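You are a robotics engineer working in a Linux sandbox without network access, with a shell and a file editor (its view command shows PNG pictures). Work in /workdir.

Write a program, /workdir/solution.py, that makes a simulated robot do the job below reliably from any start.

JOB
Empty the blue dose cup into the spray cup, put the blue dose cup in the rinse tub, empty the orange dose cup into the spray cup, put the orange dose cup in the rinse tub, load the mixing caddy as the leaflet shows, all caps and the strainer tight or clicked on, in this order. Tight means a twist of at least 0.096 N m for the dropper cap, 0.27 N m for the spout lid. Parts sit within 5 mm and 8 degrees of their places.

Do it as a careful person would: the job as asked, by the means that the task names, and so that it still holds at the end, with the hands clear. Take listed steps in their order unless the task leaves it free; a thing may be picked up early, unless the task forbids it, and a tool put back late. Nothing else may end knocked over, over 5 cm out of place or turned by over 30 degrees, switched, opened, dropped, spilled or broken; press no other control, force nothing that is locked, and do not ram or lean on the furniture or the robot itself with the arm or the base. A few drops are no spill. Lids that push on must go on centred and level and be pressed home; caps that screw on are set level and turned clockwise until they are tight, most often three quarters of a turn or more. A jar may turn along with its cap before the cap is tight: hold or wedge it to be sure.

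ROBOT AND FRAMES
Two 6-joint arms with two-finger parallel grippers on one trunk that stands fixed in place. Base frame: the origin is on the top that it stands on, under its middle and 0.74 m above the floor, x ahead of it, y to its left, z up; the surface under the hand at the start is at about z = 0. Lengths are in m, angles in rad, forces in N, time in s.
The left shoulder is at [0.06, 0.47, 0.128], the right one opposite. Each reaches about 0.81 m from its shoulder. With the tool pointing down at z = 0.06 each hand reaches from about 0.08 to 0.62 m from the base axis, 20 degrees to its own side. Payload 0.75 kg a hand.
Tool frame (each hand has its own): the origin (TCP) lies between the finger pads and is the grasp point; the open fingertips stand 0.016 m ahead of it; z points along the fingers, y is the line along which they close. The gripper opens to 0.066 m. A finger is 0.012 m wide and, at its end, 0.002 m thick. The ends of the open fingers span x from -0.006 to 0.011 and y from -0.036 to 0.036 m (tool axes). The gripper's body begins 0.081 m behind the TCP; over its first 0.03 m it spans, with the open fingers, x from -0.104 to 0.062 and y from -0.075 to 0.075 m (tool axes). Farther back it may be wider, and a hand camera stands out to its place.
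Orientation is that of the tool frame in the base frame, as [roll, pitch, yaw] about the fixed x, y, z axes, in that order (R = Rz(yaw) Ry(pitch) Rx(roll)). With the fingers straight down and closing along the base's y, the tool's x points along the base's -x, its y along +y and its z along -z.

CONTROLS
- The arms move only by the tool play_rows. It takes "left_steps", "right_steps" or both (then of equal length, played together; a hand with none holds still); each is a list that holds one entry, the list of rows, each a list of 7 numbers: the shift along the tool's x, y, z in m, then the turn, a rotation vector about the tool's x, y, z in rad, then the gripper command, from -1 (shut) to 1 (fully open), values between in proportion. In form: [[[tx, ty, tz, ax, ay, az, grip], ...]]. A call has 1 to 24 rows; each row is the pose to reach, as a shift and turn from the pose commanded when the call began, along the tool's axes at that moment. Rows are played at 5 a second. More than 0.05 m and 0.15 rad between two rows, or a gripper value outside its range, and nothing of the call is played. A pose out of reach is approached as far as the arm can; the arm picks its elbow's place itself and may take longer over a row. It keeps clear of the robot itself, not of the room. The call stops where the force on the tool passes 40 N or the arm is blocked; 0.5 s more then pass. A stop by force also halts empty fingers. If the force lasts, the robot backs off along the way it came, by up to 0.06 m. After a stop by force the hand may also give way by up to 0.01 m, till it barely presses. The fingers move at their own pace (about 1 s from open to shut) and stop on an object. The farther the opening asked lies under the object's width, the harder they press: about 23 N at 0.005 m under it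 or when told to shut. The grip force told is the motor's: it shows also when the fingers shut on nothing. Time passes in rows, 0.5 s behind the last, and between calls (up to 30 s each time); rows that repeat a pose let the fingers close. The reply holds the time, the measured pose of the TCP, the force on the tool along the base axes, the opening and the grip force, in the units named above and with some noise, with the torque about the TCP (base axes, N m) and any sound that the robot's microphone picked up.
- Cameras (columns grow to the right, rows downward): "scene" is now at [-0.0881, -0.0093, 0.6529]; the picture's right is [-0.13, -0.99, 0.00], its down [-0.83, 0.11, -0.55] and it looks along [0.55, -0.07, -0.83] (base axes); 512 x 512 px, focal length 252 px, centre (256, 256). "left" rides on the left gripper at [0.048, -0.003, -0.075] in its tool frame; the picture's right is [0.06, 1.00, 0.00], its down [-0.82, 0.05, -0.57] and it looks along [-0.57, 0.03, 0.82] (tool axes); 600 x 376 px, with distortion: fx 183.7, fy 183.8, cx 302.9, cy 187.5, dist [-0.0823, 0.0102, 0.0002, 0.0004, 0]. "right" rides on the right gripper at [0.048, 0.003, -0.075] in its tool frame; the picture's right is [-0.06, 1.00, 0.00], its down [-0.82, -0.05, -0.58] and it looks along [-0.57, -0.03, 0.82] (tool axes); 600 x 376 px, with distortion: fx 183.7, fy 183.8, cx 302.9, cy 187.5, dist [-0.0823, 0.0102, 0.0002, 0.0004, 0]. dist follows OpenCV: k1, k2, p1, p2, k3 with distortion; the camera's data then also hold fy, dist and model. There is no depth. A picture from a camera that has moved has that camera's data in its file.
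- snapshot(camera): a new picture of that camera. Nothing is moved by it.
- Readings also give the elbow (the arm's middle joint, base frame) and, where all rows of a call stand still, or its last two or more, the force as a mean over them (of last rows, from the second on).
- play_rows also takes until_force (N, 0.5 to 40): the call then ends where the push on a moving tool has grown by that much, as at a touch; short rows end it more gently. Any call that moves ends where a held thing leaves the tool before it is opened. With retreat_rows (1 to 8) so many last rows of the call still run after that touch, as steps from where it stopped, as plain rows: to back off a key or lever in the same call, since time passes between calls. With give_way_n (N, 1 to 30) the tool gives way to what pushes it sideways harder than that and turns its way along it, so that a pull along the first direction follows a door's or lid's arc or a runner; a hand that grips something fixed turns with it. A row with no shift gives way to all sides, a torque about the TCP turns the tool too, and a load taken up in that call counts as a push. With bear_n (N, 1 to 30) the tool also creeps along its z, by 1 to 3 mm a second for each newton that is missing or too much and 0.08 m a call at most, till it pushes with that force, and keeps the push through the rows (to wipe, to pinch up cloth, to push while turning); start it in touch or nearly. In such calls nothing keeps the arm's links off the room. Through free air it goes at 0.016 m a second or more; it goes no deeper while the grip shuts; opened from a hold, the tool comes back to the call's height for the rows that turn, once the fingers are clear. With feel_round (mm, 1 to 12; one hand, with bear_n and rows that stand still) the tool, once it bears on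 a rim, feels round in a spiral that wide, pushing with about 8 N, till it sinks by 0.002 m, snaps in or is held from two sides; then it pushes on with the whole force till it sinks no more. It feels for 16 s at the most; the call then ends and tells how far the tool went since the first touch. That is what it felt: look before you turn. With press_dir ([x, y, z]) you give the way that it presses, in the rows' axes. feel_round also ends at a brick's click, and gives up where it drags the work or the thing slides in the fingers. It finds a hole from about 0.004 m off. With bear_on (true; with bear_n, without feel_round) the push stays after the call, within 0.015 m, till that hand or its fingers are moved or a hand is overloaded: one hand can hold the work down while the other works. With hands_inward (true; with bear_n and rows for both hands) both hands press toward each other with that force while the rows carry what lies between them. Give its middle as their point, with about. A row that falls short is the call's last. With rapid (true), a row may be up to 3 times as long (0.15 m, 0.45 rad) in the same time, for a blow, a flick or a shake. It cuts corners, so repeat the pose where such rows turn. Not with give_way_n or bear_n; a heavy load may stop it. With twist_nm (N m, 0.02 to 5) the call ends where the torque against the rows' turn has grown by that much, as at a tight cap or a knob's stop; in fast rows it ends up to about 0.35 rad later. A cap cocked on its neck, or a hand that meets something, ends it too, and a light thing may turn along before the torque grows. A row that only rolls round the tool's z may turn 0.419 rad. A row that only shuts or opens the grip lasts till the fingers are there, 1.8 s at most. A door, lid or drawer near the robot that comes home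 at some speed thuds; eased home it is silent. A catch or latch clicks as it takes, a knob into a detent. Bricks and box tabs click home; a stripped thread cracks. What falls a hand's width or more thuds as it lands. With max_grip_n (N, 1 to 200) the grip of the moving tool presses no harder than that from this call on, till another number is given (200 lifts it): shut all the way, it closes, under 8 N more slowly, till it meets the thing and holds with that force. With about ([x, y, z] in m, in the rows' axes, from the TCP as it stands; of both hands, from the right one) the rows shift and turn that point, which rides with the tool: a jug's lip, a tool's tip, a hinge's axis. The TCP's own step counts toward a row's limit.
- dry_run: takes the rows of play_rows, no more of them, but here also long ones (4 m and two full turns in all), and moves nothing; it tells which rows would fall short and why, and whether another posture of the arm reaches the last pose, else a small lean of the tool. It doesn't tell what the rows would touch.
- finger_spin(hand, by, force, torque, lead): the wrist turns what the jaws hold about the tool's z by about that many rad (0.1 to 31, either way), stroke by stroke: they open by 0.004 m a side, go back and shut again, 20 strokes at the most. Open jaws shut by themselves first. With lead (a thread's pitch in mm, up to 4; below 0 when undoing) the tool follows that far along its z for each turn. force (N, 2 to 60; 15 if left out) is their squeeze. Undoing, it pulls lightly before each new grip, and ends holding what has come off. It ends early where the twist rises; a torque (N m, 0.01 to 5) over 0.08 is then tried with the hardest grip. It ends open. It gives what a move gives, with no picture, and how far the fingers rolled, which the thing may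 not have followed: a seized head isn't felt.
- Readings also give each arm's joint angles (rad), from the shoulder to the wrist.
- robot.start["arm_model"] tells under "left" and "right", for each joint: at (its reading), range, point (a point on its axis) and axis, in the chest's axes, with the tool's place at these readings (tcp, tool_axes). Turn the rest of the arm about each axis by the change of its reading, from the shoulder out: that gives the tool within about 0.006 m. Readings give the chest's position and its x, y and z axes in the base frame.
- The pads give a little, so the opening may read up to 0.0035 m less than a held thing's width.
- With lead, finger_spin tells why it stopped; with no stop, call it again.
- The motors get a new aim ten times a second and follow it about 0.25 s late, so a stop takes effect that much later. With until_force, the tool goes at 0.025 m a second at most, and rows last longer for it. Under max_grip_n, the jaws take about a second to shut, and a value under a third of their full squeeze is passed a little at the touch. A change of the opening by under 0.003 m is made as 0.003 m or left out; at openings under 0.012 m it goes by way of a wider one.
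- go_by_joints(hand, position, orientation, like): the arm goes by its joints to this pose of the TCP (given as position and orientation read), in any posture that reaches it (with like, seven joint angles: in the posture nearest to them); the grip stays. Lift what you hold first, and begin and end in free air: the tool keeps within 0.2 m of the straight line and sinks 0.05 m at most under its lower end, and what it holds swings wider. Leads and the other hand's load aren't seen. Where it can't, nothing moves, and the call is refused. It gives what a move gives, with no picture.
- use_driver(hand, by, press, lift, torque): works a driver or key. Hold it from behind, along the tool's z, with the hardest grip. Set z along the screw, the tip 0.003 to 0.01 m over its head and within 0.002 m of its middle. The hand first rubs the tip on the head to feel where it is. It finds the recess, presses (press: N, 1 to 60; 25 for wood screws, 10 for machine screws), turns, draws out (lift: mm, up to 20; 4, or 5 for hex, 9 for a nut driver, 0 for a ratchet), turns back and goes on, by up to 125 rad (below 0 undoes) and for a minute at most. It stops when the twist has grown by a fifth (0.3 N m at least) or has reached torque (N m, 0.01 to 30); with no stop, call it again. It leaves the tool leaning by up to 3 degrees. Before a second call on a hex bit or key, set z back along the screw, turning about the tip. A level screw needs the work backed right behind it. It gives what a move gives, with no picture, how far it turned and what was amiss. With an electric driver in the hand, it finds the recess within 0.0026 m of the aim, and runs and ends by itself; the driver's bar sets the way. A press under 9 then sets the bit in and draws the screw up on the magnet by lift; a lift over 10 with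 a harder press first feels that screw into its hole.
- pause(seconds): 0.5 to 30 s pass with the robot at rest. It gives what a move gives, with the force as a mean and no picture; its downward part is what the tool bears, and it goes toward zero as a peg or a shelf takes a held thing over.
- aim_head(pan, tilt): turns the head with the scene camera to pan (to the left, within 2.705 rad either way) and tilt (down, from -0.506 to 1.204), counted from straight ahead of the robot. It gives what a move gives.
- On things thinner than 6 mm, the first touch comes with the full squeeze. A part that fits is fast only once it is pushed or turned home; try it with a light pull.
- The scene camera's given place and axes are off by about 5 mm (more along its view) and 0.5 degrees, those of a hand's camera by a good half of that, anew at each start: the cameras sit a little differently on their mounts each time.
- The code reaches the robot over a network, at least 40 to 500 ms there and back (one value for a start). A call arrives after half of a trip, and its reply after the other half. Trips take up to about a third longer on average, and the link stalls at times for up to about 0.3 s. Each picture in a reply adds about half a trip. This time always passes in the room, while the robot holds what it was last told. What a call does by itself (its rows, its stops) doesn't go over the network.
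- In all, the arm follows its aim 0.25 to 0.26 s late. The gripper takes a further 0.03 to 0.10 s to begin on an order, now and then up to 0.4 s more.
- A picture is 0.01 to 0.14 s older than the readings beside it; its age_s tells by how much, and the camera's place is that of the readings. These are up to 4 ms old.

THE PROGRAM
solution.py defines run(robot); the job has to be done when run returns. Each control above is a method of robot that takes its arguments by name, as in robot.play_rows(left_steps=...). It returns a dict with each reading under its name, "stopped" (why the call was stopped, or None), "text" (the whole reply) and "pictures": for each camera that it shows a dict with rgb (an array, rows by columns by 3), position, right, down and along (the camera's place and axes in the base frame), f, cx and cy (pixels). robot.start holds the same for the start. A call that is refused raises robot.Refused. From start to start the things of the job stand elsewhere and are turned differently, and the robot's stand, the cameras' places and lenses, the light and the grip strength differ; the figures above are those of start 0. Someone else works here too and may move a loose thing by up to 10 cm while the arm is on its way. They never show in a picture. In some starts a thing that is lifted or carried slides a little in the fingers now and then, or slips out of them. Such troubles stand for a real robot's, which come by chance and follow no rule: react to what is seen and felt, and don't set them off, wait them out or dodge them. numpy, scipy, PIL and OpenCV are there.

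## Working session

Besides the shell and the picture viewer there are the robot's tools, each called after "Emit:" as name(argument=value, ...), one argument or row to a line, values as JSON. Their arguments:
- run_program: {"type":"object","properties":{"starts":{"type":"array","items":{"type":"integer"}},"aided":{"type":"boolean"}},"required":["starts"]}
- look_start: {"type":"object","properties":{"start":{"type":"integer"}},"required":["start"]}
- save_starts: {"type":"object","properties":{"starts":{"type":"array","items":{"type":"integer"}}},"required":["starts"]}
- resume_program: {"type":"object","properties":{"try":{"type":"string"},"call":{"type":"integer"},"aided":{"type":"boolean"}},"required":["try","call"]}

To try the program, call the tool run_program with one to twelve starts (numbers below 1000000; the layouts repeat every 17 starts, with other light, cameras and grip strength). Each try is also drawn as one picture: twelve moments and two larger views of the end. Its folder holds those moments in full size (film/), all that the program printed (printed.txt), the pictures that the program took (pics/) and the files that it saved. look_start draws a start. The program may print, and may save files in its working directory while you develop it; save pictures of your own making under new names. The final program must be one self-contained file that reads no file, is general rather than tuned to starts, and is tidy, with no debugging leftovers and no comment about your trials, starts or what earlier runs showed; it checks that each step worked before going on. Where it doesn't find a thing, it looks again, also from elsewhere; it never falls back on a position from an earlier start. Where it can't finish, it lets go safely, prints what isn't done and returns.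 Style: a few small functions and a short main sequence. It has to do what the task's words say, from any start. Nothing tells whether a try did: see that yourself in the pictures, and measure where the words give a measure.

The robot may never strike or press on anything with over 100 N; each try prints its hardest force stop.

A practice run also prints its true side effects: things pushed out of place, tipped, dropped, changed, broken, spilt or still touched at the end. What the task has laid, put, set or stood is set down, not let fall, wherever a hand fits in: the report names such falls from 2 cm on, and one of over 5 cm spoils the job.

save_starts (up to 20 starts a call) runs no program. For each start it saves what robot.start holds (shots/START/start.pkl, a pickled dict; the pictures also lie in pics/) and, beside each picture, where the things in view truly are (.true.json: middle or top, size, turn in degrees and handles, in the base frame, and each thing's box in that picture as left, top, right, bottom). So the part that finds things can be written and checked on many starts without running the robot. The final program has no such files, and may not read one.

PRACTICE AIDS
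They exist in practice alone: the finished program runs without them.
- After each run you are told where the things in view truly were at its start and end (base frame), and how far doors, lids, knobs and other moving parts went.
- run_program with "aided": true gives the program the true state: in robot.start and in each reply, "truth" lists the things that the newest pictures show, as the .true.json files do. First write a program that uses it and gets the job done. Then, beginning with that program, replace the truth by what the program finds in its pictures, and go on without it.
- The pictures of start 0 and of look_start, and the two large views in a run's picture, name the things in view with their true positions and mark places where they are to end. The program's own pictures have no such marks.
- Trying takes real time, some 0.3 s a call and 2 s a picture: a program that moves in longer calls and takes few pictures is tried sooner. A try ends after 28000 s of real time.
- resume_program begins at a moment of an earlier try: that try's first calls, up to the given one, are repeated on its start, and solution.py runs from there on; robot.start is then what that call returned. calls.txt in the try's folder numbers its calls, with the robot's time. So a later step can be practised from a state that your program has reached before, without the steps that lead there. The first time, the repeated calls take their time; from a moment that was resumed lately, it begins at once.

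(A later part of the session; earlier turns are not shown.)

Emit:
run_program(
  starts=[22,33,34,42,40,36,41,43,44,47,37,38],
  aided=true,
)

```text
start 22: the program ran to its end; ended at 2678 s after 1173 calls; force stops 0; side effects: none; picture: runs/042_start22/film.png
truly, at the start (base frame, m): blue dose cup middle [0.536, 0.324, 0.022], turned 68.0 degrees; spray cup middle [0.196, 0.014, 0.041], turned -21.0 degrees; rinse tub inside top [0.303, 0.438, 0.004], turned -85.0 degrees; orange dose cup middle [0.436, 0.225, 0.03], turned 19.0 degrees; mixing caddy middle [0.336, 0.0, 0.016], turned -90.0 degrees; reducer dropper middle [0.094, -0.103, 0.074], turned -43.0 degrees; gloss dropper middle [0.333, -0.278, 0.067], turned -90.0 degrees; paint dropper middle [0.104, -0.321, 0.049], turned -3.0 degrees; dropper cap middle [0.452, -0.124, 0.01], turned 53.0 degrees; dropper cap middle [0.245, -0.195, 0.018], turned 90.0 degrees; dropper cap middle [0.312, -0.206, 0.018], turned -49.0 degrees; spout lid middle [0.446, 0.303, 0.025], turned -166.0 degrees; paint strainer middle [0.182, 0.37, 0.007], turned 176.0 degrees; dust cap middle [0.337, 0.37, 0.014], turned 0.0 degrees; polishing cloth middle [0.338, -0.524, 0.017], its own corners [[0.346, -0.533, 0.001], [0.391, -0.439, 0.001], [0.364, -0.452, 0.034], [0.264, -0.656, 0.001]], 26% lying open; cup board middle [0.336, 0.25, 0.004], turned -90.0 degrees
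truly, at the end (base frame, m): blue dose cup middle [0.335, 0.443, 0.026], turned -46.0 degrees; spray cup middle [0.299, 0.001, 0.049], turned -2.0 degrees; rinse tub inside top [0.303, 0.438, 0.004], turned -85.0 degrees; orange dose cup middle [0.267, 0.435, 0.026], turned 34.0 degrees; mixing caddy middle [0.337, 0.0, 0.016], turned -90.0 degrees; reducer dropper middle [0.373, 0.079, 0.082], turned 6.0 degrees; gloss dropper middle [0.374, -0.004, 0.067], turned -67.0 degrees; paint dropper middle [0.376, -0.08, 0.057], turned -7.0 degrees; dropper cap middle [0.373, 0.079, 0.15], turned 173.0 degrees; dropper cap middle [0.374, -0.004, 0.12], turned -106.0 degrees; dropper cap middle [0.376, -0.08, 0.099], turned 139.0 degrees; spout lid middle [0.299, 0.001, 0.097], turned 146.0 degrees; dust cap middle [0.299, 0.001, 0.114], turned -16.0 degrees; polishing cloth middle [0.338, -0.524, 0.017], its own corners [[0.346, -0.533, 0.001], [0.391, -0.439, 0.001], [0.364, -0.452, 0.034], [0.264, -0.656, 0.001]], 26% lying open; rinse tub middle [0.303, 0.438, 0.011], turned -85.0 degrees; bottle board middle [0.336, -0.24, 0.004], turned -90.0 degrees
DONE 24
real 2583 cpu 249 calls 1171

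start 33: the program ran to its end; ended at 2477 s after 1155 calls; force stops 0; side effects: none; picture: runs/042_start33/film.png
truly, at the start (base frame, m): blue dose cup middle [0.632, 0.171, 0.022], turned -171.0 degrees; spray cup middle [0.484, 0.129, 0.045], turned -36.0 degrees; rinse tub inside top [0.282, 0.328, 0.004], turned -91.0 degrees; orange dose cup middle [0.117, 0.117, 0.022], turned 15.0 degrees; mixing caddy middle [0.326, -0.108, 0.016], turned -89.0 degrees; reducer dropper middle [0.508, -0.395, 0.074], turned -121.0 degrees; gloss dropper middle [0.333, -0.378, 0.067], turned -90.0 degrees; paint dropper middle [0.267, -0.474, 0.049], turned -34.0 degrees; dropper cap middle [0.378, -0.287, 0.018], turned -142.0 degrees; dropper cap middle [0.245, -0.295, 0.018], turned 90.0 degrees; dropper cap middle [0.443, 0.017, 0.01], turned -125.0 degrees; spout lid middle [0.28, 0.132, 0.025], turned -100.0 degrees; paint strainer middle [0.315, 0.256, 0.007], turned 30.0 degrees; dust cap middle [0.372, 0.167, 0.022], turned 62.0 degrees; cup board middle [0.336, 0.15, 0.004], turned -90.0 degrees; rinse tub middle [0.282, 0.328, 0.011], turned -91.0 degrees
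truly, at the end (base frame, m): blue dose cup middle [0.319, 0.327, 0.026], turned 42.0 degrees; spray cup middle [0.285, -0.106, 0.049], turned -80.0 degrees; rinse tub inside top [0.282, 0.328, 0.004], turned -91.0 degrees; orange dose cup middle [0.248, 0.331, 0.026], turned 80.0 degrees; mixing caddy middle [0.323, -0.105, 0.016], turned -90.0 degrees; reducer dropper middle [0.361, -0.025, 0.082], turned -67.0 degrees; gloss dropper middle [0.362, -0.109, 0.067], turned -62.0 degrees; paint dropper middle [0.361, -0.185, 0.057], turned -2.0 degrees; dropper cap middle [0.361, -0.025, 0.15], turned 87.0 degrees; dropper cap middle [0.362, -0.109, 0.12], turned -82.0 degrees; dropper cap middle [0.361, -0.185, 0.099], turned 25.0 degrees; spout lid middle [0.285, -0.106, 0.097], turned -101.0 degrees; dust cap middle [0.285, -0.106, 0.114], turned 141.0 degrees; rinse tub middle [0.282, 0.328, 0.011], turned -91.0 degrees; polishing cloth middle [0.338, -0.624, 0.017], its own corners [[0.346, -0.633, 0.001], [0.391, -0.539, 0.001], [0.364, -0.552, 0.034], [0.264, -0.756, 0.001]], 26% lying open; bottle board middle [0.336, -0.34, 0.004], turned -90.0 degrees
DONE 24
real 2416 cpu 266 calls 1153

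start 34: the program ran to its end; ended at 2524 s after 1076 calls; force stops 0; side effects: none; picture: runs/042_start34/film.png
truly, at the start (base frame, m): blue dose cup middle [0.354, 0.075, 0.03], turned -21.0 degrees; spray cup middle [0.48, 0.043, 0.045], turned 119.0 degrees; rinse tub inside top [0.322, 0.35, 0.004], turned -71.0 degrees; orange dose cup middle [0.566, 0.285, 0.022], turned -128.0 degrees; mixing caddy middle [0.336, -0.1, 0.016], turned -90.0 degrees; reducer dropper middle [0.458, -0.338, 0.082], turned 135.0 degrees; gloss dropper middle [0.333, -0.378, 0.067], turned -90.0 degrees; paint dropper middle [0.266, -0.489, 0.049], turned -98.0 degrees; dropper cap middle [0.51, -0.432, 0.01], turned 20.0 degrees; dropper cap middle [0.245, -0.295, 0.018], turned 90.0 degrees; dropper cap middle [0.475, -0.137, 0.01], turned -108.0 degrees; spout lid middle [0.194, 0.203, 0.022], turned -176.0 degrees; paint strainer middle [0.234, -0.039, 0.007], turned -22.0 degrees; dust cap middle [0.565, 0.18, 0.014], turned -24.0 degrees; cup board middle [0.336, 0.15, 0.004], turned -90.0 degrees; rinse tub middle [0.322, 0.35, 0.011], turned -71.0 degrees
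truly, at the end (base frame, m): blue dose cup middle [0.357, 0.36, 0.026], turned 100.0 degrees; spray cup middle [0.316, -0.122, 0.049], turned 112.0 degrees; rinse tub inside top [0.322, 0.35, 0.004], turned -71.0 degrees; orange dose cup middle [0.289, 0.338, 0.026], turned -46.0 degrees; mixing caddy middle [0.354, -0.124, 0.016], turned -90.0 degrees; reducer dropper middle [0.391, -0.044, 0.082], turned 162.0 degrees; gloss dropper middle [0.391, -0.128, 0.067], turned -54.0 degrees; paint dropper middle [0.393, -0.203, 0.057], turned -37.0 degrees; dropper cap middle [0.391, -0.044, 0.15], turned -113.0 degrees; dropper cap middle [0.391, -0.128, 0.12], turned -87.0 degrees; dropper cap middle [0.393, -0.203, 0.099], turned 94.0 degrees; spout lid middle [0.316, -0.122, 0.097], turned -77.0 degrees; dust cap middle [0.316, -0.122, 0.114], turned -37.0 degrees; rinse tub middle [0.322, 0.35, 0.011], turned -71.0 degrees; polishing cloth middle [0.338, -0.624, 0.017], its own corners [[0.347, -0.633, 0.001], [0.392, -0.538, 0.001], [0.364, -0.552, 0.034], [0.264, -0.756, 0.001]], 26% lying open; bottle board middle [0.336, -0.34, 0.004], turned -90.0 degrees
DONE 24
real 2408 cpu 253 calls 1074

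start 42: the program ran to its end; ended at 2540 s after 1112 calls; force stops 0; side effects: none; picture: runs/042_start42/film.png
truly, at the start (base frame, m): blue dose cup middle [0.531, 0.206, 0.022], turned -82.0 degrees; spray cup middle [0.155, -0.042, 0.041], turned -68.0 degrees; rinse tub inside top [0.275, 0.308, 0.004], turned -91.0 degrees; orange dose cup middle [0.077, 0.126, 0.022], turned 84.0 degrees; mixing caddy middle [0.286, -0.1, 0.016], turned -90.0 degrees; reducer dropper middle [0.425, -0.068, 0.074], turned 111.0 degrees; gloss dropper middle [0.283, -0.378, 0.067], turned -90.0 degrees; paint dropper middle [0.185, -0.474, 0.049], turned 2.0 degrees; dropper cap middle [0.503, -0.362, 0.01], turned 11.0 degrees; dropper cap middle [0.195, -0.295, 0.018], turned 90.0 degrees; dropper cap middle [0.428, 0.019, 0.01], turned 162.0 degrees; spout lid middle [0.156, 0.145, 0.024], turned 100.0 degrees; paint strainer middle [0.384, 0.069, 0.015], turned 143.0 degrees; dust cap middle [0.307, 0.202, 0.022], turned -26.0 degrees; cup board middle [0.286, 0.15, 0.004], turned -90.0 degrees; polishing cloth middle [0.288, -0.624, 0.017], its own corners [[0.296, -0.633, 0.001], [0.341, -0.539, 0.001], [0.314, -0.552, 0.034], [0.214, -0.756, 0.001]], 26% lying open
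truly, at the end (base frame, m): blue dose cup middle [0.311, 0.307, 0.026], turned 17.0 degrees; spray cup middle [0.246, -0.098, 0.049], turned -129.0 degrees; rinse tub inside top [0.275, 0.308, 0.004], turned -91.0 degrees; orange dose cup middle [0.244, 0.305, 0.026], turned 80.0 degrees; mixing caddy middle [0.286, -0.1, 0.016], turned -90.0 degrees; reducer dropper middle [0.322, -0.021, 0.082], turned 126.0 degrees; gloss dropper middle [0.323, -0.104, 0.067], turned -52.0 degrees; paint dropper middle [0.324, -0.18, 0.057], turned 58.0 degrees; dropper cap middle [0.322, -0.021, 0.15], turned 171.0 degrees; dropper cap middle [0.323, -0.104, 0.12], turned -83.0 degrees; dropper cap middle [0.324, -0.18, 0.099], turned -11.0 degrees; spout lid middle [0.246, -0.098, 0.097], turned -155.0 degrees; dust cap middle [0.246, -0.098, 0.114], turned -25.0 degrees; polishing cloth middle [0.288, -0.624, 0.017], its own corners [[0.296, -0.633, 0.001], [0.341, -0.539, 0.001], [0.314, -0.552, 0.034], [0.214, -0.756, 0.001]], 26% lying open; bottle board middle [0.286, -0.34, 0.004], turned -90.0 degrees; rinse tub middle [0.275, 0.308, 0.011], turned -91.0 degrees
DONE 24
real 2672 cpu 273 calls 1108

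start 40: the program ran to its end; ended at 2910 s after 1319 calls; force stops 0; side effects: none; picture: runs/042_start40/film.png
truly, at the start (base frame, m): blue dose cup middle [0.492, 0.224, 0.022], turned 177.0 degrees; spray cup middle [0.252, 0.128, 0.049], turned 71.0 degrees; rinse tub inside top [0.288, 0.386, 0.004], turned -101.0 degrees; orange dose cup middle [0.466, 0.339, 0.022], turned 6.0 degrees; mixing caddy middle [0.336, -0.05, 0.016], turned -90.0 degrees; reducer dropper middle [0.568, -0.334, 0.025], turned 93.0 degrees; gloss dropper middle [0.333, -0.328, 0.067], turned -90.0 degrees; paint dropper middle [0.133, -0.346, 0.018], turned 91.0 degrees; dropper cap middle [0.381, -0.267, 0.018], turned 168.0 degrees; dropper cap middle [0.245, -0.245, 0.018], turned 90.0 degrees; dropper cap middle [0.465, -0.094, 0.01], turned -177.0 degrees; spout lid middle [0.153, 0.199, 0.021], turned -4.0 degrees; paint strainer middle [0.26, 0.276, 0.015], turned -112.0 degrees; dust cap middle [0.304, 0.28, 0.022], turned -84.0 degrees; polishing cloth middle [0.338, -0.574, 0.017], its own corners [[0.346, -0.583, 0.001], [0.391, -0.489, 0.001], [0.364, -0.502, 0.034], [0.264, -0.706, 0.001]], 26% lying open; cup board middle [0.307, 0.204, 0.004], turned -95.0 degrees
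truly, at the end (base frame, m): blue dose cup middle [0.322, 0.38, 0.026], turned 58.0 degrees; spray cup middle [0.297, -0.047, 0.049], turned 79.0 degrees; rinse tub inside top [0.288, 0.386, 0.004], turned -101.0 degrees; orange dose cup middle [0.255, 0.392, 0.026], turned 72.0 degrees; mixing caddy middle [0.335, -0.048, 0.016], turned -90.0 degrees; reducer dropper middle [0.374, 0.032, 0.082], turned -86.0 degrees; gloss dropper middle [0.372, -0.053, 0.067], turned -75.0 degrees; paint dropper middle [0.373, -0.128, 0.057], turned 94.0 degrees; dropper cap middle [0.374, 0.032, 0.15], turned 152.0 degrees; dropper cap middle [0.372, -0.053, 0.12], turned -90.0 degrees; dropper cap middle [0.373, -0.128, 0.099], turned 26.0 degrees; spout lid middle [0.297, -0.047, 0.097], turned -21.0 degrees; dust cap middle [0.297, -0.047, 0.114], turned -128.0 degrees; polishing cloth middle [0.338, -0.574, 0.017], its own corners [[0.346, -0.583, 0.001], [0.391, -0.489, 0.001], [0.364, -0.502, 0.034], [0.264, -0.706, 0.001]], 26% lying open; rinse tub middle [0.288, 0.386, 0.011], turned -101.0 degrees; bottle board middle [0.336, -0.29, 0.004], turned -90.0 degrees
DONE 24
real 2774 cpu 332 calls 1316

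start 36: the program ran to its end; ended at 3945 s after 1704 calls; force stops 0; side effects: none; picture: runs/042_start36/film.png
truly, at the start (base frame, m): blue dose cup middle [0.054, 0.195, 0.022], turned -156.0 degrees; spray cup middle [0.468, 0.14, 0.041], turned 172.0 degrees; rinse tub inside top [0.276, 0.488, 0.004], turned -99.0 degrees; orange dose cup middle [0.222, 0.389, 0.03], turned -73.0 degrees; mixing caddy middle [0.329, 0.049, 0.016], turned -89.0 degrees; reducer dropper middle [0.53, -0.218, 0.074], turned 100.0 degrees; gloss dropper middle [0.346, -0.229, 0.067], turned -95.0 degrees; paint dropper middle [0.149, -0.335, 0.049], turned 109.0 degrees; dropper cap middle [0.562, -0.292, 0.01], turned 20.0 degrees; dropper cap middle [0.266, -0.138, 0.018], turned 85.0 degrees; dropper cap middle [0.454, -0.036, 0.01], turned 149.0 degrees; spout lid middle [0.145, -0.001, 0.017], turned 0.0 degrees; paint strainer middle [0.489, 0.303, 0.007], turned 63.0 degrees; dust cap middle [0.362, 0.37, 0.022], turned -151.0 degrees; polishing cloth middle [0.338, -0.474, 0.017], its own corners [[0.346, -0.483, 0.001], [0.391, -0.389, 0.001], [0.364, -0.402, 0.034], [0.264, -0.606, 0.001]], 26% lying open; cup board middle [0.336, 0.3, 0.004], turned -90.0 degrees
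truly, at the end (base frame, m): blue dose cup middle [0.313, 0.483, 0.026], turned -129.0 degrees; spray cup middle [0.295, 0.045, 0.049], turned 152.0 degrees; rinse tub inside top [0.276, 0.488, 0.004], turned -99.0 degrees; orange dose cup middle [0.243, 0.492, 0.026], turned -60.0 degrees; mixing caddy middle [0.331, 0.047, 0.016], turned -89.0 degrees; reducer dropper middle [0.369, 0.127, 0.082], turned -172.0 degrees; gloss dropper middle [0.37, 0.043, 0.067], turned -73.0 degrees; paint dropper middle [0.37, -0.033, 0.057], turned 99.0 degrees; dropper cap middle [0.369, 0.127, 0.15], turned -159.0 degrees; dropper cap middle [0.37, 0.043, 0.12], turned 33.0 degrees; dropper cap middle [0.37, -0.033, 0.099], turned -14.0 degrees; spout lid middle [0.295, 0.045, 0.097], turned 3.0 degrees; dust cap middle [0.295, 0.045, 0.114], turned 106.0 degrees; polishing cloth middle [0.338, -0.474, 0.017], its own corners [[0.346, -0.483, 0.001], [0.391, -0.389, 0.001], [0.364, -0.402, 0.034], [0.264, -0.606, 0.001]], 26% lying open; rinse tub middle [0.276, 0.488, 0.011], turned -99.0 degrees; cup board middle [0.336, 0.3, 0.004], turned -90.0 degrees
DONE 24
real 3595 cpu 423 calls 1697

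start 41: the program ran to its end; ended at 2548 s after 1104 calls; force stops 0; side effects: none; picture: runs/042_start41/film.png
truly, at the start (base frame, m): blue dose cup middle [0.383, 0.274, 0.03], turned -16.0 degrees; spray cup middle [0.287, 0.316, 0.049], turned -54.0 degrees; rinse tub inside top [0.309, 0.422, 0.004], turned -86.0 degrees; orange dose cup middle [0.078, 0.328, 0.022], turned -22.0 degrees; mixing caddy middle [0.336, 0.0, 0.016], turned -90.0 degrees; reducer dropper middle [0.465, -0.134, 0.074], turned 28.0 degrees; gloss dropper middle [0.333, -0.278, 0.067], turned -90.0 degrees; paint dropper middle [0.283, -0.38, 0.049], turned 37.0 degrees; dropper cap middle [0.472, 0.059, 0.01], turned 53.0 degrees; dropper cap middle [0.245, -0.195, 0.018], turned 90.0 degrees; dropper cap middle [0.164, -0.152, 0.01], turned 158.0 degrees; spout lid middle [0.049, 0.167, 0.017], turned 6.0 degrees; paint strainer middle [0.483, 0.243, 0.007], turned -94.0 degrees; dust cap middle [0.19, 0.097, 0.014], turned 159.0 degrees; polishing cloth middle [0.338, -0.524, 0.017], its own corners [[0.346, -0.533, 0.001], [0.391, -0.439, 0.001], [0.364, -0.452, 0.034], [0.264, -0.656, 0.001]], 26% lying open; rinse tub middle [0.309, 0.422, 0.011], turned -86.0 degrees
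truly, at the end (base frame, m): blue dose cup middle [0.344, 0.425, 0.026], turned -32.0 degrees; spray cup middle [0.297, -0.001, 0.049], turned -78.0 degrees; rinse tub inside top [0.309, 0.422, 0.004], turned -86.0 degrees; orange dose cup middle [0.274, 0.42, 0.026], turned 57.0 degrees; mixing caddy middle [0.336, -0.002, 0.016], turned -90.0 degrees; reducer dropper middle [0.374, 0.078, 0.082], turned 43.0 degrees; gloss dropper middle [0.375, -0.008, 0.067], turned -70.0 degrees; paint dropper middle [0.373, -0.083, 0.057], turned 68.0 degrees; dropper cap middle [0.374, 0.078, 0.15], turned -132.0 degrees; dropper cap middle [0.375, -0.008, 0.12], turned -134.0 degrees; dropper cap middle [0.373, -0.083, 0.099], turned -69.0 degrees; spout lid middle [0.297, -0.001, 0.097], turned 29.0 degrees; dust cap middle [0.297, -0.001, 0.114], turned -167.0 degrees; polishing cloth middle [0.338, -0.524, 0.017], its own corners [[0.346, -0.533, 0.001], [0.391, -0.439, 0.001], [0.364, -0.452, 0.034], [0.264, -0.656, 0.001]], 26% lying open; rinse tub middle [0.309, 0.422, 0.011], turned -86.0 degrees; bottle board middle [0.336, -0.24, 0.004], turned -90.0 degrees
DONE 24
real 2398 cpu 252 calls 1098

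start 43: the program ran to its end; ended at 2588 s after 1195 calls; force stops 0; side effects: none; picture: runs/042_start43/film.png
truly, at the start (base frame, m): blue dose cup middle [0.59, 0.233, 0.022], turned -22.0 degrees; spray cup middle [0.306, 0.196, 0.049], turned -55.0 degrees; rinse tub inside top [0.332, 0.443, 0.004], turned -85.0 degrees; orange dose cup middle [0.333, 0.334, 0.03], turned -120.0 degrees; mixing caddy middle [0.326, -0.002, 0.016], turned -88.0 degrees; reducer dropper middle [0.13, -0.168, 0.074], turned -170.0 degrees; gloss dropper middle [0.333, -0.278, 0.067], turned -90.0 degrees; paint dropper middle [0.235, -0.345, 0.049], turned 10.0 degrees; dropper cap middle [0.206, 0.093, 0.01], turned -84.0 degrees; dropper cap middle [0.245, -0.195, 0.018], turned 90.0 degrees; dropper cap middle [0.441, -0.151, 0.014], turned -153.0 degrees; spout lid middle [0.405, 0.206, 0.025], turned -70.0 degrees; paint strainer middle [0.215, 0.252, 0.015], turned 1.0 degrees; dust cap middle [0.449, 0.033, 0.014], turned -54.0 degrees; polishing cloth middle [0.338, -0.524, 0.017], its own corners [[0.346, -0.533, 0.001], [0.391, -0.439, 0.001], [0.364, -0.452, 0.034], [0.264, -0.656, 0.001]], 26% lying open; cup board middle [0.329, 0.246, 0.004], turned -89.0 degrees
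truly, at the end (base frame, m): blue dose cup middle [0.367, 0.447, 0.026], turned -147.0 degrees; spray cup middle [0.289, -0.006, 0.049], turned -72.0 degrees; rinse tub inside top [0.332, 0.443, 0.004], turned -85.0 degrees; orange dose cup middle [0.297, 0.44, 0.026], turned -107.0 degrees; mixing caddy middle [0.326, -0.004, 0.016], turned -88.0 degrees; reducer dropper middle [0.363, 0.076, 0.082], turned 168.0 degrees; gloss dropper middle [0.365, -0.008, 0.067], turned -58.0 degrees; paint dropper middle [0.366, -0.083, 0.057], turned 25.0 degrees; dropper cap middle [0.363, 0.076, 0.15], turned 87.0 degrees; dropper cap middle [0.365, -0.008, 0.12], turned -120.0 degrees; dropper cap middle [0.366, -0.083, 0.099], turned -12.0 degrees; spout lid middle [0.289, -0.006, 0.097], turned -109.0 degrees; dust cap middle [0.289, -0.006, 0.114], turned 8.0 degrees; polishing cloth middle [0.338, -0.524, 0.017], its own corners [[0.346, -0.533, 0.001], [0.391, -0.439, 0.001], [0.364, -0.452, 0.034], [0.264, -0.656, 0.001]], 26% lying open; rinse tub middle [0.332, 0.443, 0.011], turned -85.0 degrees; bottle board middle [0.336, -0.24, 0.004], turned -90.0 degrees
DONE 24
real 2455 cpu 259 calls 1189

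start 44: the program ran to its end; ended at 2470 s after 1081 calls; force stops 0; side effects: none; picture: runs/042_start44/film.png
truly, at the start (base frame, m): blue dose cup middle [0.439, 0.059, 0.022], turned -101.0 degrees; spray cup middle [0.243, 0.152, 0.049], turned 12.0 degrees; rinse tub inside top [0.264, 0.374, 0.004], turned -92.0 degrees; orange dose cup middle [0.109, 0.166, 0.022], turned 114.0 degrees; mixing caddy middle [0.297, -0.037, 0.016], turned -88.0 degrees; reducer dropper middle [0.368, -0.299, 0.082], turned 57.0 degrees; gloss dropper middle [0.297, -0.327, 0.067], turned -94.0 degrees; paint dropper middle [0.065, -0.313, 0.049], turned 170.0 degrees; dropper cap middle [0.206, -0.303, 0.018], turned 31.0 degrees; dropper cap middle [0.215, -0.238, 0.018], turned 86.0 degrees; dropper cap middle [0.455, 0.005, 0.01], turned -14.0 degrees; spout lid middle [0.138, 0.053, 0.017], turned 76.0 degrees; paint strainer middle [0.297, 0.281, 0.015], turned 4.0 degrees; dust cap middle [0.133, 0.234, 0.018], turned -65.0 degrees; polishing cloth middle [0.288, -0.574, 0.017], its own corners [[0.296, -0.583, 0.001], [0.341, -0.489, 0.001], [0.314, -0.502, 0.034], [0.214, -0.706, 0.001]], 26% lying open; cup board middle [0.275, 0.21, 0.004], turned -85.0 degrees
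truly, at the end (base frame, m): blue dose cup middle [0.301, 0.373, 0.026], turned 123.0 degrees; spray cup middle [0.26, -0.039, 0.049], turned 47.0 degrees; rinse tub inside top [0.264, 0.374, 0.004], turned -92.0 degrees; orange dose cup middle [0.229, 0.375, 0.026], turned -179.0 degrees; mixing caddy middle [0.298, -0.037, 0.016], turned -88.0 degrees; reducer dropper middle [0.334, 0.043, 0.082], turned 87.0 degrees; gloss dropper middle [0.336, -0.041, 0.067], turned -60.0 degrees; paint dropper middle [0.338, -0.117, 0.057], turned 137.0 degrees; dropper cap middle [0.334, 0.043, 0.15], turned -64.0 degrees; dropper cap middle [0.336, -0.041, 0.12], turned -88.0 degrees; dropper cap middle [0.338, -0.117, 0.099], turned 178.0 degrees; spout lid middle [0.26, -0.039, 0.097], turned 59.0 degrees; dust cap middle [0.26, -0.039, 0.114], turned 33.0 degrees; polishing cloth middle [0.288, -0.574, 0.017], its own corners [[0.296, -0.583, 0.001], [0.341, -0.489, 0.001], [0.314, -0.502, 0.034], [0.214, -0.706, 0.001]], 26% lying open; rinse tub middle [0.264, 0.374, 0.011], turned -92.0 degrees; bottle board middle [0.303, -0.289, 0.004], turned -94.0 degrees
DONE 24
real 2307 cpu 263 calls 1080

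start 47: the program ran to its end; ended at 2440 s after 1048 calls; force stops 0; side effects: none; picture: runs/042_start47/film.png
truly, at the start (base frame, m): blue dose cup middle [0.325, 0.273, 0.03], turned 38.0 degrees; spray cup middle [0.164, 0.168, 0.041], turned 179.0 degrees; rinse tub inside top [0.283, 0.386, 0.004], turned -83.0 degrees; orange dose cup middle [0.464, 0.099, 0.022], turned 124.0 degrees; mixing caddy middle [0.333, -0.054, 0.016], turned -88.0 degrees; reducer dropper middle [0.455, -0.495, 0.026], turned -179.0 degrees; gloss dropper middle [0.333, -0.328, 0.067], turned -90.0 degrees; paint dropper middle [0.206, -0.43, 0.049], turned 150.0 degrees; dropper cap middle [0.503, -0.32, 0.01], turned 65.0 degrees; dropper cap middle [0.245, -0.245, 0.018], turned 90.0 degrees; dropper cap middle [0.169, -0.137, 0.01], turned -106.0 degrees; spout lid middle [0.407, 0.203, 0.025], turned -5.0 degrees; paint strainer middle [0.516, 0.3, 0.007], turned 89.0 degrees; dust cap middle [0.203, -0.035, 0.014], turned -92.0 degrees; polishing cloth middle [0.338, -0.574, 0.017], its own corners [[0.346, -0.583, 0.001], [0.391, -0.489, 0.001], [0.364, -0.502, 0.034], [0.264, -0.706, 0.001]], 26% lying open; cup board middle [0.316, 0.192, 0.004], turned -91.0 degrees
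truly, at the end (base frame, m): blue dose cup middle [0.318, 0.391, 0.026], turned 27.0 degrees; spray cup middle [0.294, -0.057, 0.049], turned -152.0 degrees; rinse tub inside top [0.283, 0.386, 0.004], turned -83.0 degrees; orange dose cup middle [0.249, 0.381, 0.026], turned -38.0 degrees; mixing caddy middle [0.333, -0.054, 0.016], turned -88.0 degrees; reducer dropper middle [0.367, 0.026, 0.082], turned -52.0 degrees; gloss dropper middle [0.372, -0.059, 0.067], turned -74.0 degrees; paint dropper middle [0.375, -0.132, 0.057], turned -141.0 degrees; dropper cap middle [0.367, 0.026, 0.15], turned -66.0 degrees; dropper cap middle [0.372, -0.059, 0.12], turned -85.0 degrees; dropper cap middle [0.375, -0.132, 0.099], turned 43.0 degrees; spout lid middle [0.294, -0.057, 0.097], turned -23.0 degrees; dust cap middle [0.294, -0.057, 0.114], turned -62.0 degrees; polishing cloth middle [0.338, -0.574, 0.017], its own corners [[0.346, -0.583, 0.001], [0.391, -0.489, 0.001], [0.364, -0.502, 0.034], [0.264, -0.706, 0.001]], 26% lying open; rinse tub middle [0.283, 0.386, 0.011], turned -83.0 degrees; bottle board middle [0.336, -0.29, 0.004], turned -90.0 degrees
DONE 24
real 2299 cpu 217 calls 1044

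start 37: the program ran to its end; ended at 2317 s after 1042 calls; force stops 0; side effects: none; picture: runs/042_start37/film.png
truly, at the start (base frame, m): blue dose cup middle [0.155, -0.057, 0.022], turned -28.0 degrees; spray cup middle [0.407, 0.3, 0.047], turned -110.0 degrees; rinse tub inside top [0.235, 0.391, 0.004], turned -108.0 degrees; orange dose cup middle [0.375, 0.162, 0.03], turned -159.0 degrees; mixing caddy middle [0.293, -0.058, 0.016], turned -89.0 degrees; reducer dropper middle [0.436, -0.394, 0.074], turned 93.0 degrees; gloss dropper middle [0.287, -0.329, 0.067], turned -88.0 degrees; paint dropper middle [0.258, -0.417, 0.049], turned 97.0 degrees; dropper cap middle [0.367, -0.232, 0.018], turned -48.0 degrees; dropper cap middle [0.197, -0.248, 0.018], turned 92.0 degrees; dropper cap middle [0.412, -0.097, 0.01], turned -30.0 degrees; spout lid middle [0.035, 0.177, 0.017], turned -90.0 degrees; paint strainer middle [0.32, 0.25, 0.015], turned 109.0 degrees; dust cap middle [0.108, 0.166, 0.014], turned -96.0 degrees; polishing cloth middle [0.288, -0.574, 0.017], its own corners [[0.296, -0.583, 0.001], [0.341, -0.489, 0.001], [0.314, -0.502, 0.034], [0.214, -0.706, 0.001]], 26% lying open; cup board middle [0.297, 0.203, 0.004], turned -94.0 degrees
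truly, at the end (base frame, m): blue dose cup middle [0.269, 0.38, 0.026], turned -60.0 degrees; spray cup middle [0.254, -0.057, 0.049], turned 121.0 degrees; rinse tub inside top [0.235, 0.391, 0.004], turned -108.0 degrees; orange dose cup middle [0.202, 0.402, 0.026], turned 165.0 degrees; mixing caddy middle [0.293, -0.057, 0.016], turned -89.0 degrees; reducer dropper middle [0.329, 0.023, 0.082], turned 141.0 degrees; gloss dropper middle [0.33, -0.061, 0.067], turned -64.0 degrees; paint dropper middle [0.333, -0.138, 0.057], turned 133.0 degrees; dropper cap middle [0.329, 0.023, 0.15], turned 119.0 degrees; dropper cap middle [0.33, -0.061, 0.12], turned -87.0 degrees; dropper cap middle [0.333, -0.138, 0.099], turned -177.0 degrees; spout lid middle [0.254, -0.057, 0.097], turned -56.0 degrees; dust cap middle [0.254, -0.057, 0.114], turned -56.0 degrees; polishing cloth middle [0.288, -0.574, 0.017], its own corners [[0.296, -0.583, 0.001], [0.341, -0.489, 0.001], [0.314, -0.502, 0.034], [0.214, -0.706, 0.001]], 26% lying open; rinse tub middle [0.235, 0.391, 0.011], turned -108.0 degrees; bottle board middle [0.289, -0.29, 0.004], turned -88.0 degrees
DONE 24
real 2289 cpu 252 calls 1033

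start 38: the program ran to its end; ended at 2362 s after 970 calls; force stops 0; side effects: something was spilt; picture: runs/042_start38/film.png
truly, at the start (base frame, m): blue dose cup middle [0.256, 0.176, 0.03], turned 156.0 degrees; spray cup middle [0.458, -0.158, 0.041], turned -89.0 degrees; rinse tub inside top [0.291, 0.334, 0.004], turned -77.0 degrees; orange dose cup middle [0.41, 0.139, 0.03], turned 28.0 degrees; mixing caddy middle [0.316, -0.1, 0.016], turned -97.0 degrees; reducer dropper middle [0.457, -0.383, 0.082], turned -105.0 degrees; gloss dropper middle [0.333, -0.378, 0.067], turned -90.0 degrees; paint dropper middle [0.291, -0.455, 0.049], turned 178.0 degrees; dropper cap middle [0.423, -0.477, 0.01], turned -52.0 degrees; dropper cap middle [0.245, -0.295, 0.018], turned 90.0 degrees; dropper cap middle [0.482, -0.302, 0.013], turned -95.0 degrees; spout lid middle [0.098, 0.136, 0.017], turned 114.0 degrees; paint strainer middle [0.416, 0.07, 0.016], turned -22.0 degrees; dust cap middle [0.494, 0.211, 0.014], turned -99.0 degrees; rinse tub middle [0.291, 0.334, 0.011], turned -77.0 degrees; bottle board middle [0.336, -0.34, 0.004], turned -90.0 degrees
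truly, at the end (base frame, m): blue dose cup middle [0.326, 0.342, 0.026], turned 110.0 degrees; spray cup middle [0.279, -0.107, 0.055], turned -132.0 degrees; rinse tub inside top [0.291, 0.334, 0.004], turned -77.0 degrees; orange dose cup middle [0.259, 0.327, 0.026], turned -83.0 degrees; mixing caddy middle [0.316, -0.1, 0.016], turned -97.0 degrees; reducer dropper middle [0.364, -0.025, 0.082], turned -63.0 degrees; gloss dropper middle [0.353, -0.11, 0.067], turned -48.0 degrees; paint dropper middle [0.344, -0.185, 0.057], turned -144.0 degrees; dropper cap middle [0.364, -0.025, 0.15], turned -180.0 degrees; dropper cap middle [0.353, -0.11, 0.12], turned -76.0 degrees; dropper cap middle [0.344, -0.185, 0.099], turned 97.0 degrees; spout lid middle [0.098, 0.136, 0.017], turned 114.0 degrees; paint strainer middle [0.417, 0.073, 0.015], turned 45.0 degrees; dust cap middle [0.494, 0.211, 0.014], turned -99.0 degrees; polishing cloth middle [0.338, -0.624, 0.017], its own corners [[0.346, -0.633, 0.001], [0.391, -0.539, 0.001], [0.364, -0.552, 0.034], [0.264, -0.756, 0.001]], 26% lying open; rinse tub middle [0.291, 0.334, 0.011], turned -77.0 degrees
GIVING UP at 13 neither hand can get at the spray cup
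real 2384 cpu 333 calls 968
```

```bash
cd /workdir/dev; cat su.sh; cat lg.sh; ls /workdir/runs | tail -15; wc -l /workdir/src/*.py
```

```text
#!/bin/bash
# su.sh RUN [starts]: summary of troubles
r=$1; shift
for d in $(if [ $# -gt 0 ]; then for s in "$@"; do echo /workdir/runs/${r}_start$s; done; else ls -d /workdir/runs/${r}_start*; fi); do echo "== $(basename $d) $(grep -c . $d/out.txt)"; grep -E "STEP|TROUBLE|GIVING|STOPPED|Traceback|Error|DONE" $d/out.txt | grep -v "torque grew" | sed -E 's/; the commanded pose.*//; s/ real [0-9]+//; s/  +/ /g' | awk '/STEP/{s=$0; next} {if(s){print s; s=""} k=$0; sub(/^\[[ 0-9]*\]/,"",k); if(k==p){n++}else{if(n)print "   x" n+1; n=0; print "   " $0}; p=k} END{if(n)print "   x" n+1}' | cut -c1-150; done
#!/bin/bash
# lg.sh RUN_startS from to [exclude regex]
awk -v a=$2 -v b=$3 '{n=substr($0,2,4)+0} /^\[/{if(n>=a&&n<=b)print}' /workdir/runs/$1/out.txt | grep -vE "would fall short|every row is in reach|CHECK|TEXT stopped|${4:-settle|fingers}" | sed -E 's/; the commanded.*//; s/dtool \[[^]]*\]//; s/  +/ /g; s/stopped in row/row/' | cut -c1-${W:-190}
041_start35
041_start40
041_start42
042_start22
042_start33
042_start34
042_start36
042_start37
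042_start38
042_start40
042_start41
042_start42
042_start43
042_start44
042_start47
   154 /workdir/src/p1_geometry.py
   186 /workdir/src/p2_shapes.py
    73 /workdir/src/p2b_things.py
   185 /workdir/src/p3_vision.py
   496 /workdir/src/p4_world.py
   227 /workdir/src/p5_motion.py
   188 /workdir/src/p6_looking.py
   469 /workdir/src/p7_handling.py
   187 /workdir/src/p8_closing.py
   115 /workdir/src/p9_job.py
  2280 total
```

```bash
cd /workdir/dev; ./su.sh 042 38 36 34 40 | cut -c1-220 | head -150
```

```text
== 042_start38 760
[ 726] STEP 13 put the spray cup in the caddy
   [ 861] TROUBLE neither hand can take the spray cup anywhere
   [ 861] TROUBLE neither hand can get at the spray cup
   [ 953] TROUBLE neither hand can take the spray cup anywhere
   [ 953] TROUBLE neither hand can get at the spray cup
   [ 958] TROUBLE neither hand can take the spray cup anywhere
   [ 958] TROUBLE neither hand can get at the spray cup
   [ 963] TROUBLE neither hand can take the spray cup anywhere
   [ 963] TROUBLE neither hand can get at the spray cup
   [ 968] TROUBLE neither hand can take the spray cup anywhere
   [ 968] TROUBLE neither hand can get at the spray cup
   [ 968] GIVING UP neither hand can get at the spray cup
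== 042_start36 1104
[ 755] STEP 14 screw the spout lid on the spray cup
   [ 873] TROUBLE the spout lid is not where it was
[ 967] STEP 16 click the strainer in
   [1230] TROUBLE the strainer does not go onto its place
   [1240] TROUBLE the left arm cannot bring the strainer to its place
   [1379] TROUBLE the strainer does not go onto its place
[1439] STEP 17 click the dust cap on
   [1459] TROUBLE the capped spray cup is not where it was
[1692] STEP 23 keep the orange dose cup in the rinse tub
   x2
   [1697] DONE
== 042_start34 782
[1064] STEP 23 keep the orange dose cup in the rinse tub
   [1074] DONE
== 042_start40 901
[ 808] STEP 14 screw the spout lid on the spray cup
   [ 874] TROUBLE the spout lid is not where it was
   x2
   [ 959] TROUBLE the left arm cannot reach there
[1306] STEP 23 keep the orange dose cup in the rinse tub
   [1316] DONE
```

```bash
cd /workdir/dev; W=230 ./lg.sh 042_start38 726 870 | head -150
```

```text
[ 726] STEP 13 put the spray cup in the caddy real 1713
[ 726] pick spray cup hold(right,grip(w52,l-0),1)
[ 726] approach spray cup hold(right,grip(w52,l-0),1)
[ 729] look right spr_cup:91
[ 736] look right spr_cup:88
[ 742] look right cap_glo:41 spr_cup:53(4.8,3.4)
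[ 742] set_down spray cup seat(caddy,[ 0.281 -0.101 0.008])
[ 745] look right caddy:90 spr_cup:49
[ 754] look left spr_cup:42
[ 754] lower spray cup seat(caddy,[ 0.281 -0.101 0.008])
[ 763] -> True
[ 763] let_go spray cup caddy
[ 767] look right spr_cup:58(12.8,7.7)
[ 770] recover keep_load=1
[ 770] find caddy
[ 770] inspect caddy
[ 772] look right spr_cup:16
[ 774] look right spr_cup:14
[ 774] -> 0.8924
[ 774] INSPECTED caddy 0.89 agree 0.89 rate 0.59 [-3.2 5.7 0. ]
[ 774] find spray cup
[ 775] inspect spray cup
[ 777] look right spr_cup:21
[ 779] look right spr_cup:21
[ 779] reconsidered spray cup [ 0.287 -0.105 0.02 ] 7 -> [ 0.256 -0.113 0.06 ] 92
[ 779] -> 0.3147
[ 779] INSPECTED spray cup 0.31 agree 0.31 rate 0.64 [-17. 15.7 -3.6]
[ 783] look right spr_cup:36
[ 785] look right spr_cup:35
[ 788] look right spr_cup:34
[ 790] look right spr_cup:38 strai:92(0.1,1.1)
[ 790] reconsidered spray cup [ 0.256 -0.113 0.06 ] 92 -> [ 0.283 -0.112 0.032] 0
[ 790] inspect spray cup
[ 792] look right spr_cup:41(1.1,0.1)
[ 794] look right spr_cup:20
[ 794] reconsidered spray cup [ 0.282 -0.113 0.032] 0 -> [ 0.279 -0.13 0.032] 0
[ 794] -> 0.4642
[ 794] INSPECTED spray cup 0.46 agree 0.46 rate 0.60 [ 0.4 23. -18. ]
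[ 794] reconsidered spray cup [ 0.279 -0.13 0.032] 0 -> [ 0.274 -0.098 0.056] 88
[ 794] inspect spray cup
[ 796] look right spr_cup:25
[ 798] look right spr_cup:30
[ 798] reconsidered spray cup [ 0.274 -0.098 0.056] 88 -> [ 0.28 -0.13 0.032] 0
[ 798] -> 0.4157
[ 798] INSPECTED spray cup 0.42 agree 0.42 rate 0.62 [ -0.5 23.4 -18. ]
[ 798] reconsidered spray cup [ 0.28 -0.13 0.032] 0 -> [ 0.275 -0.129 0.061] 96
[ 798] inspect spray cup
[ 800] look right spr_cup:31
[ 802] look right spr_cup:22
[ 802] reconsidered spray cup [ 0.275 -0.129 0.061] 96 -> [ 0.256 -0.115 0.06 ] 93
[ 802] -> 0.4425
[ 802] INSPECTED spray cup 0.44 agree 0.44 rate 0.69 [-17.6 14.2 -3.2]
[ 804] tour 
[ 806] look left spr_cup:50(1.9,0.1) strai:87(1.1,0.7)
[ 808] look left 
[ 811] look left 
[ 813] look left spr_cup:45
[ 815] look left spr_cup:46
[ 818] look left spr_cup:31
[ 821] look left spr_cup:44
[ 823] look left 
[ 826] look right spr_cup:30
[ 828] look right spr_cup:24
[ 831] look right spr_cup:32
[ 833] look right spr_cup:46
[ 835] look right spr_cup:32
[ 837] look right spr_cup:25
[ 839] look right spr_cup:37
[ 841] look right spr_cup:33
[ 843] reconsidered spray cup [ 0.281 -0.13 0.032] 0 -> [ 0.271 -0.175 0.032] 0
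[ 843] inspect spray cup
[ 845] look right spr_cup:20
[ 847] look right spr_cup:23
[ 847] reconsidered spray cup [ 0.271 -0.175 0.032] 0 -> [ 0.259 -0.182 0.062] 96
[ 847] -> 0.2975
[ 847] INSPECTED spray cup 0.30 agree 0.30 rate 0.33 [-20.6 72.4 -2.6]
[ 847] reconsidered spray cup [ 0.259 -0.182 0.062] 96 -> [ 0.538 -0.165 0.026] 90
[ 847] inspect spray cup
[ 849] look right spr_cup:62(3.8,1.2)
[ 852] look right spr_cup:73(8.8,3.1)
[ 852] -> 0.6688
[ 852] INSPECTED spray cup 0.67 agree 0.67 rate 0.00 [-270.1 19.9 29.2]
[ 852] reconsidered spray cup [ 0.548 -0.168 0.028] 92 -> [0.541 0.042 0.027] 91
[ 852] inspect spray cup
[ 856] look left spr_cup:45(1.8,0.4)
[ 859] look left rin_tub:42 spr_cup:5
[ 859] reconsidered spray cup [0.543 0.042 0.026] 91 -> [0.548 0.049 0.027] 91
[ 859] -> 0.2424
[ 859] INSPECTED spray cup 0.24 agree 0.24 rate 0.00 [-268.8 -196.6 28.8]
[ 861] stopover spray cup ..
[ 861] TROUBLE neither hand can take the spray cup anywhere
[ 861] roll_away spray cup
[ 861] TROUBLE neither hand can get at the spray cup
[ 861] recover keep_load=2
[ 861] find caddy
[ 861] inspect caddy
[ 863] look right spr_cup:57(1.1,0.5)
[ 865] look right 
[ 865] -> 0.8351
[ 865] INSPECTED caddy 0.84 agree 0.84 rate 0.59 [-3.1 5.5 0. ]
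[ 865] find spray cup
[ 866] inspect spray cup
[ 868] look right 
```

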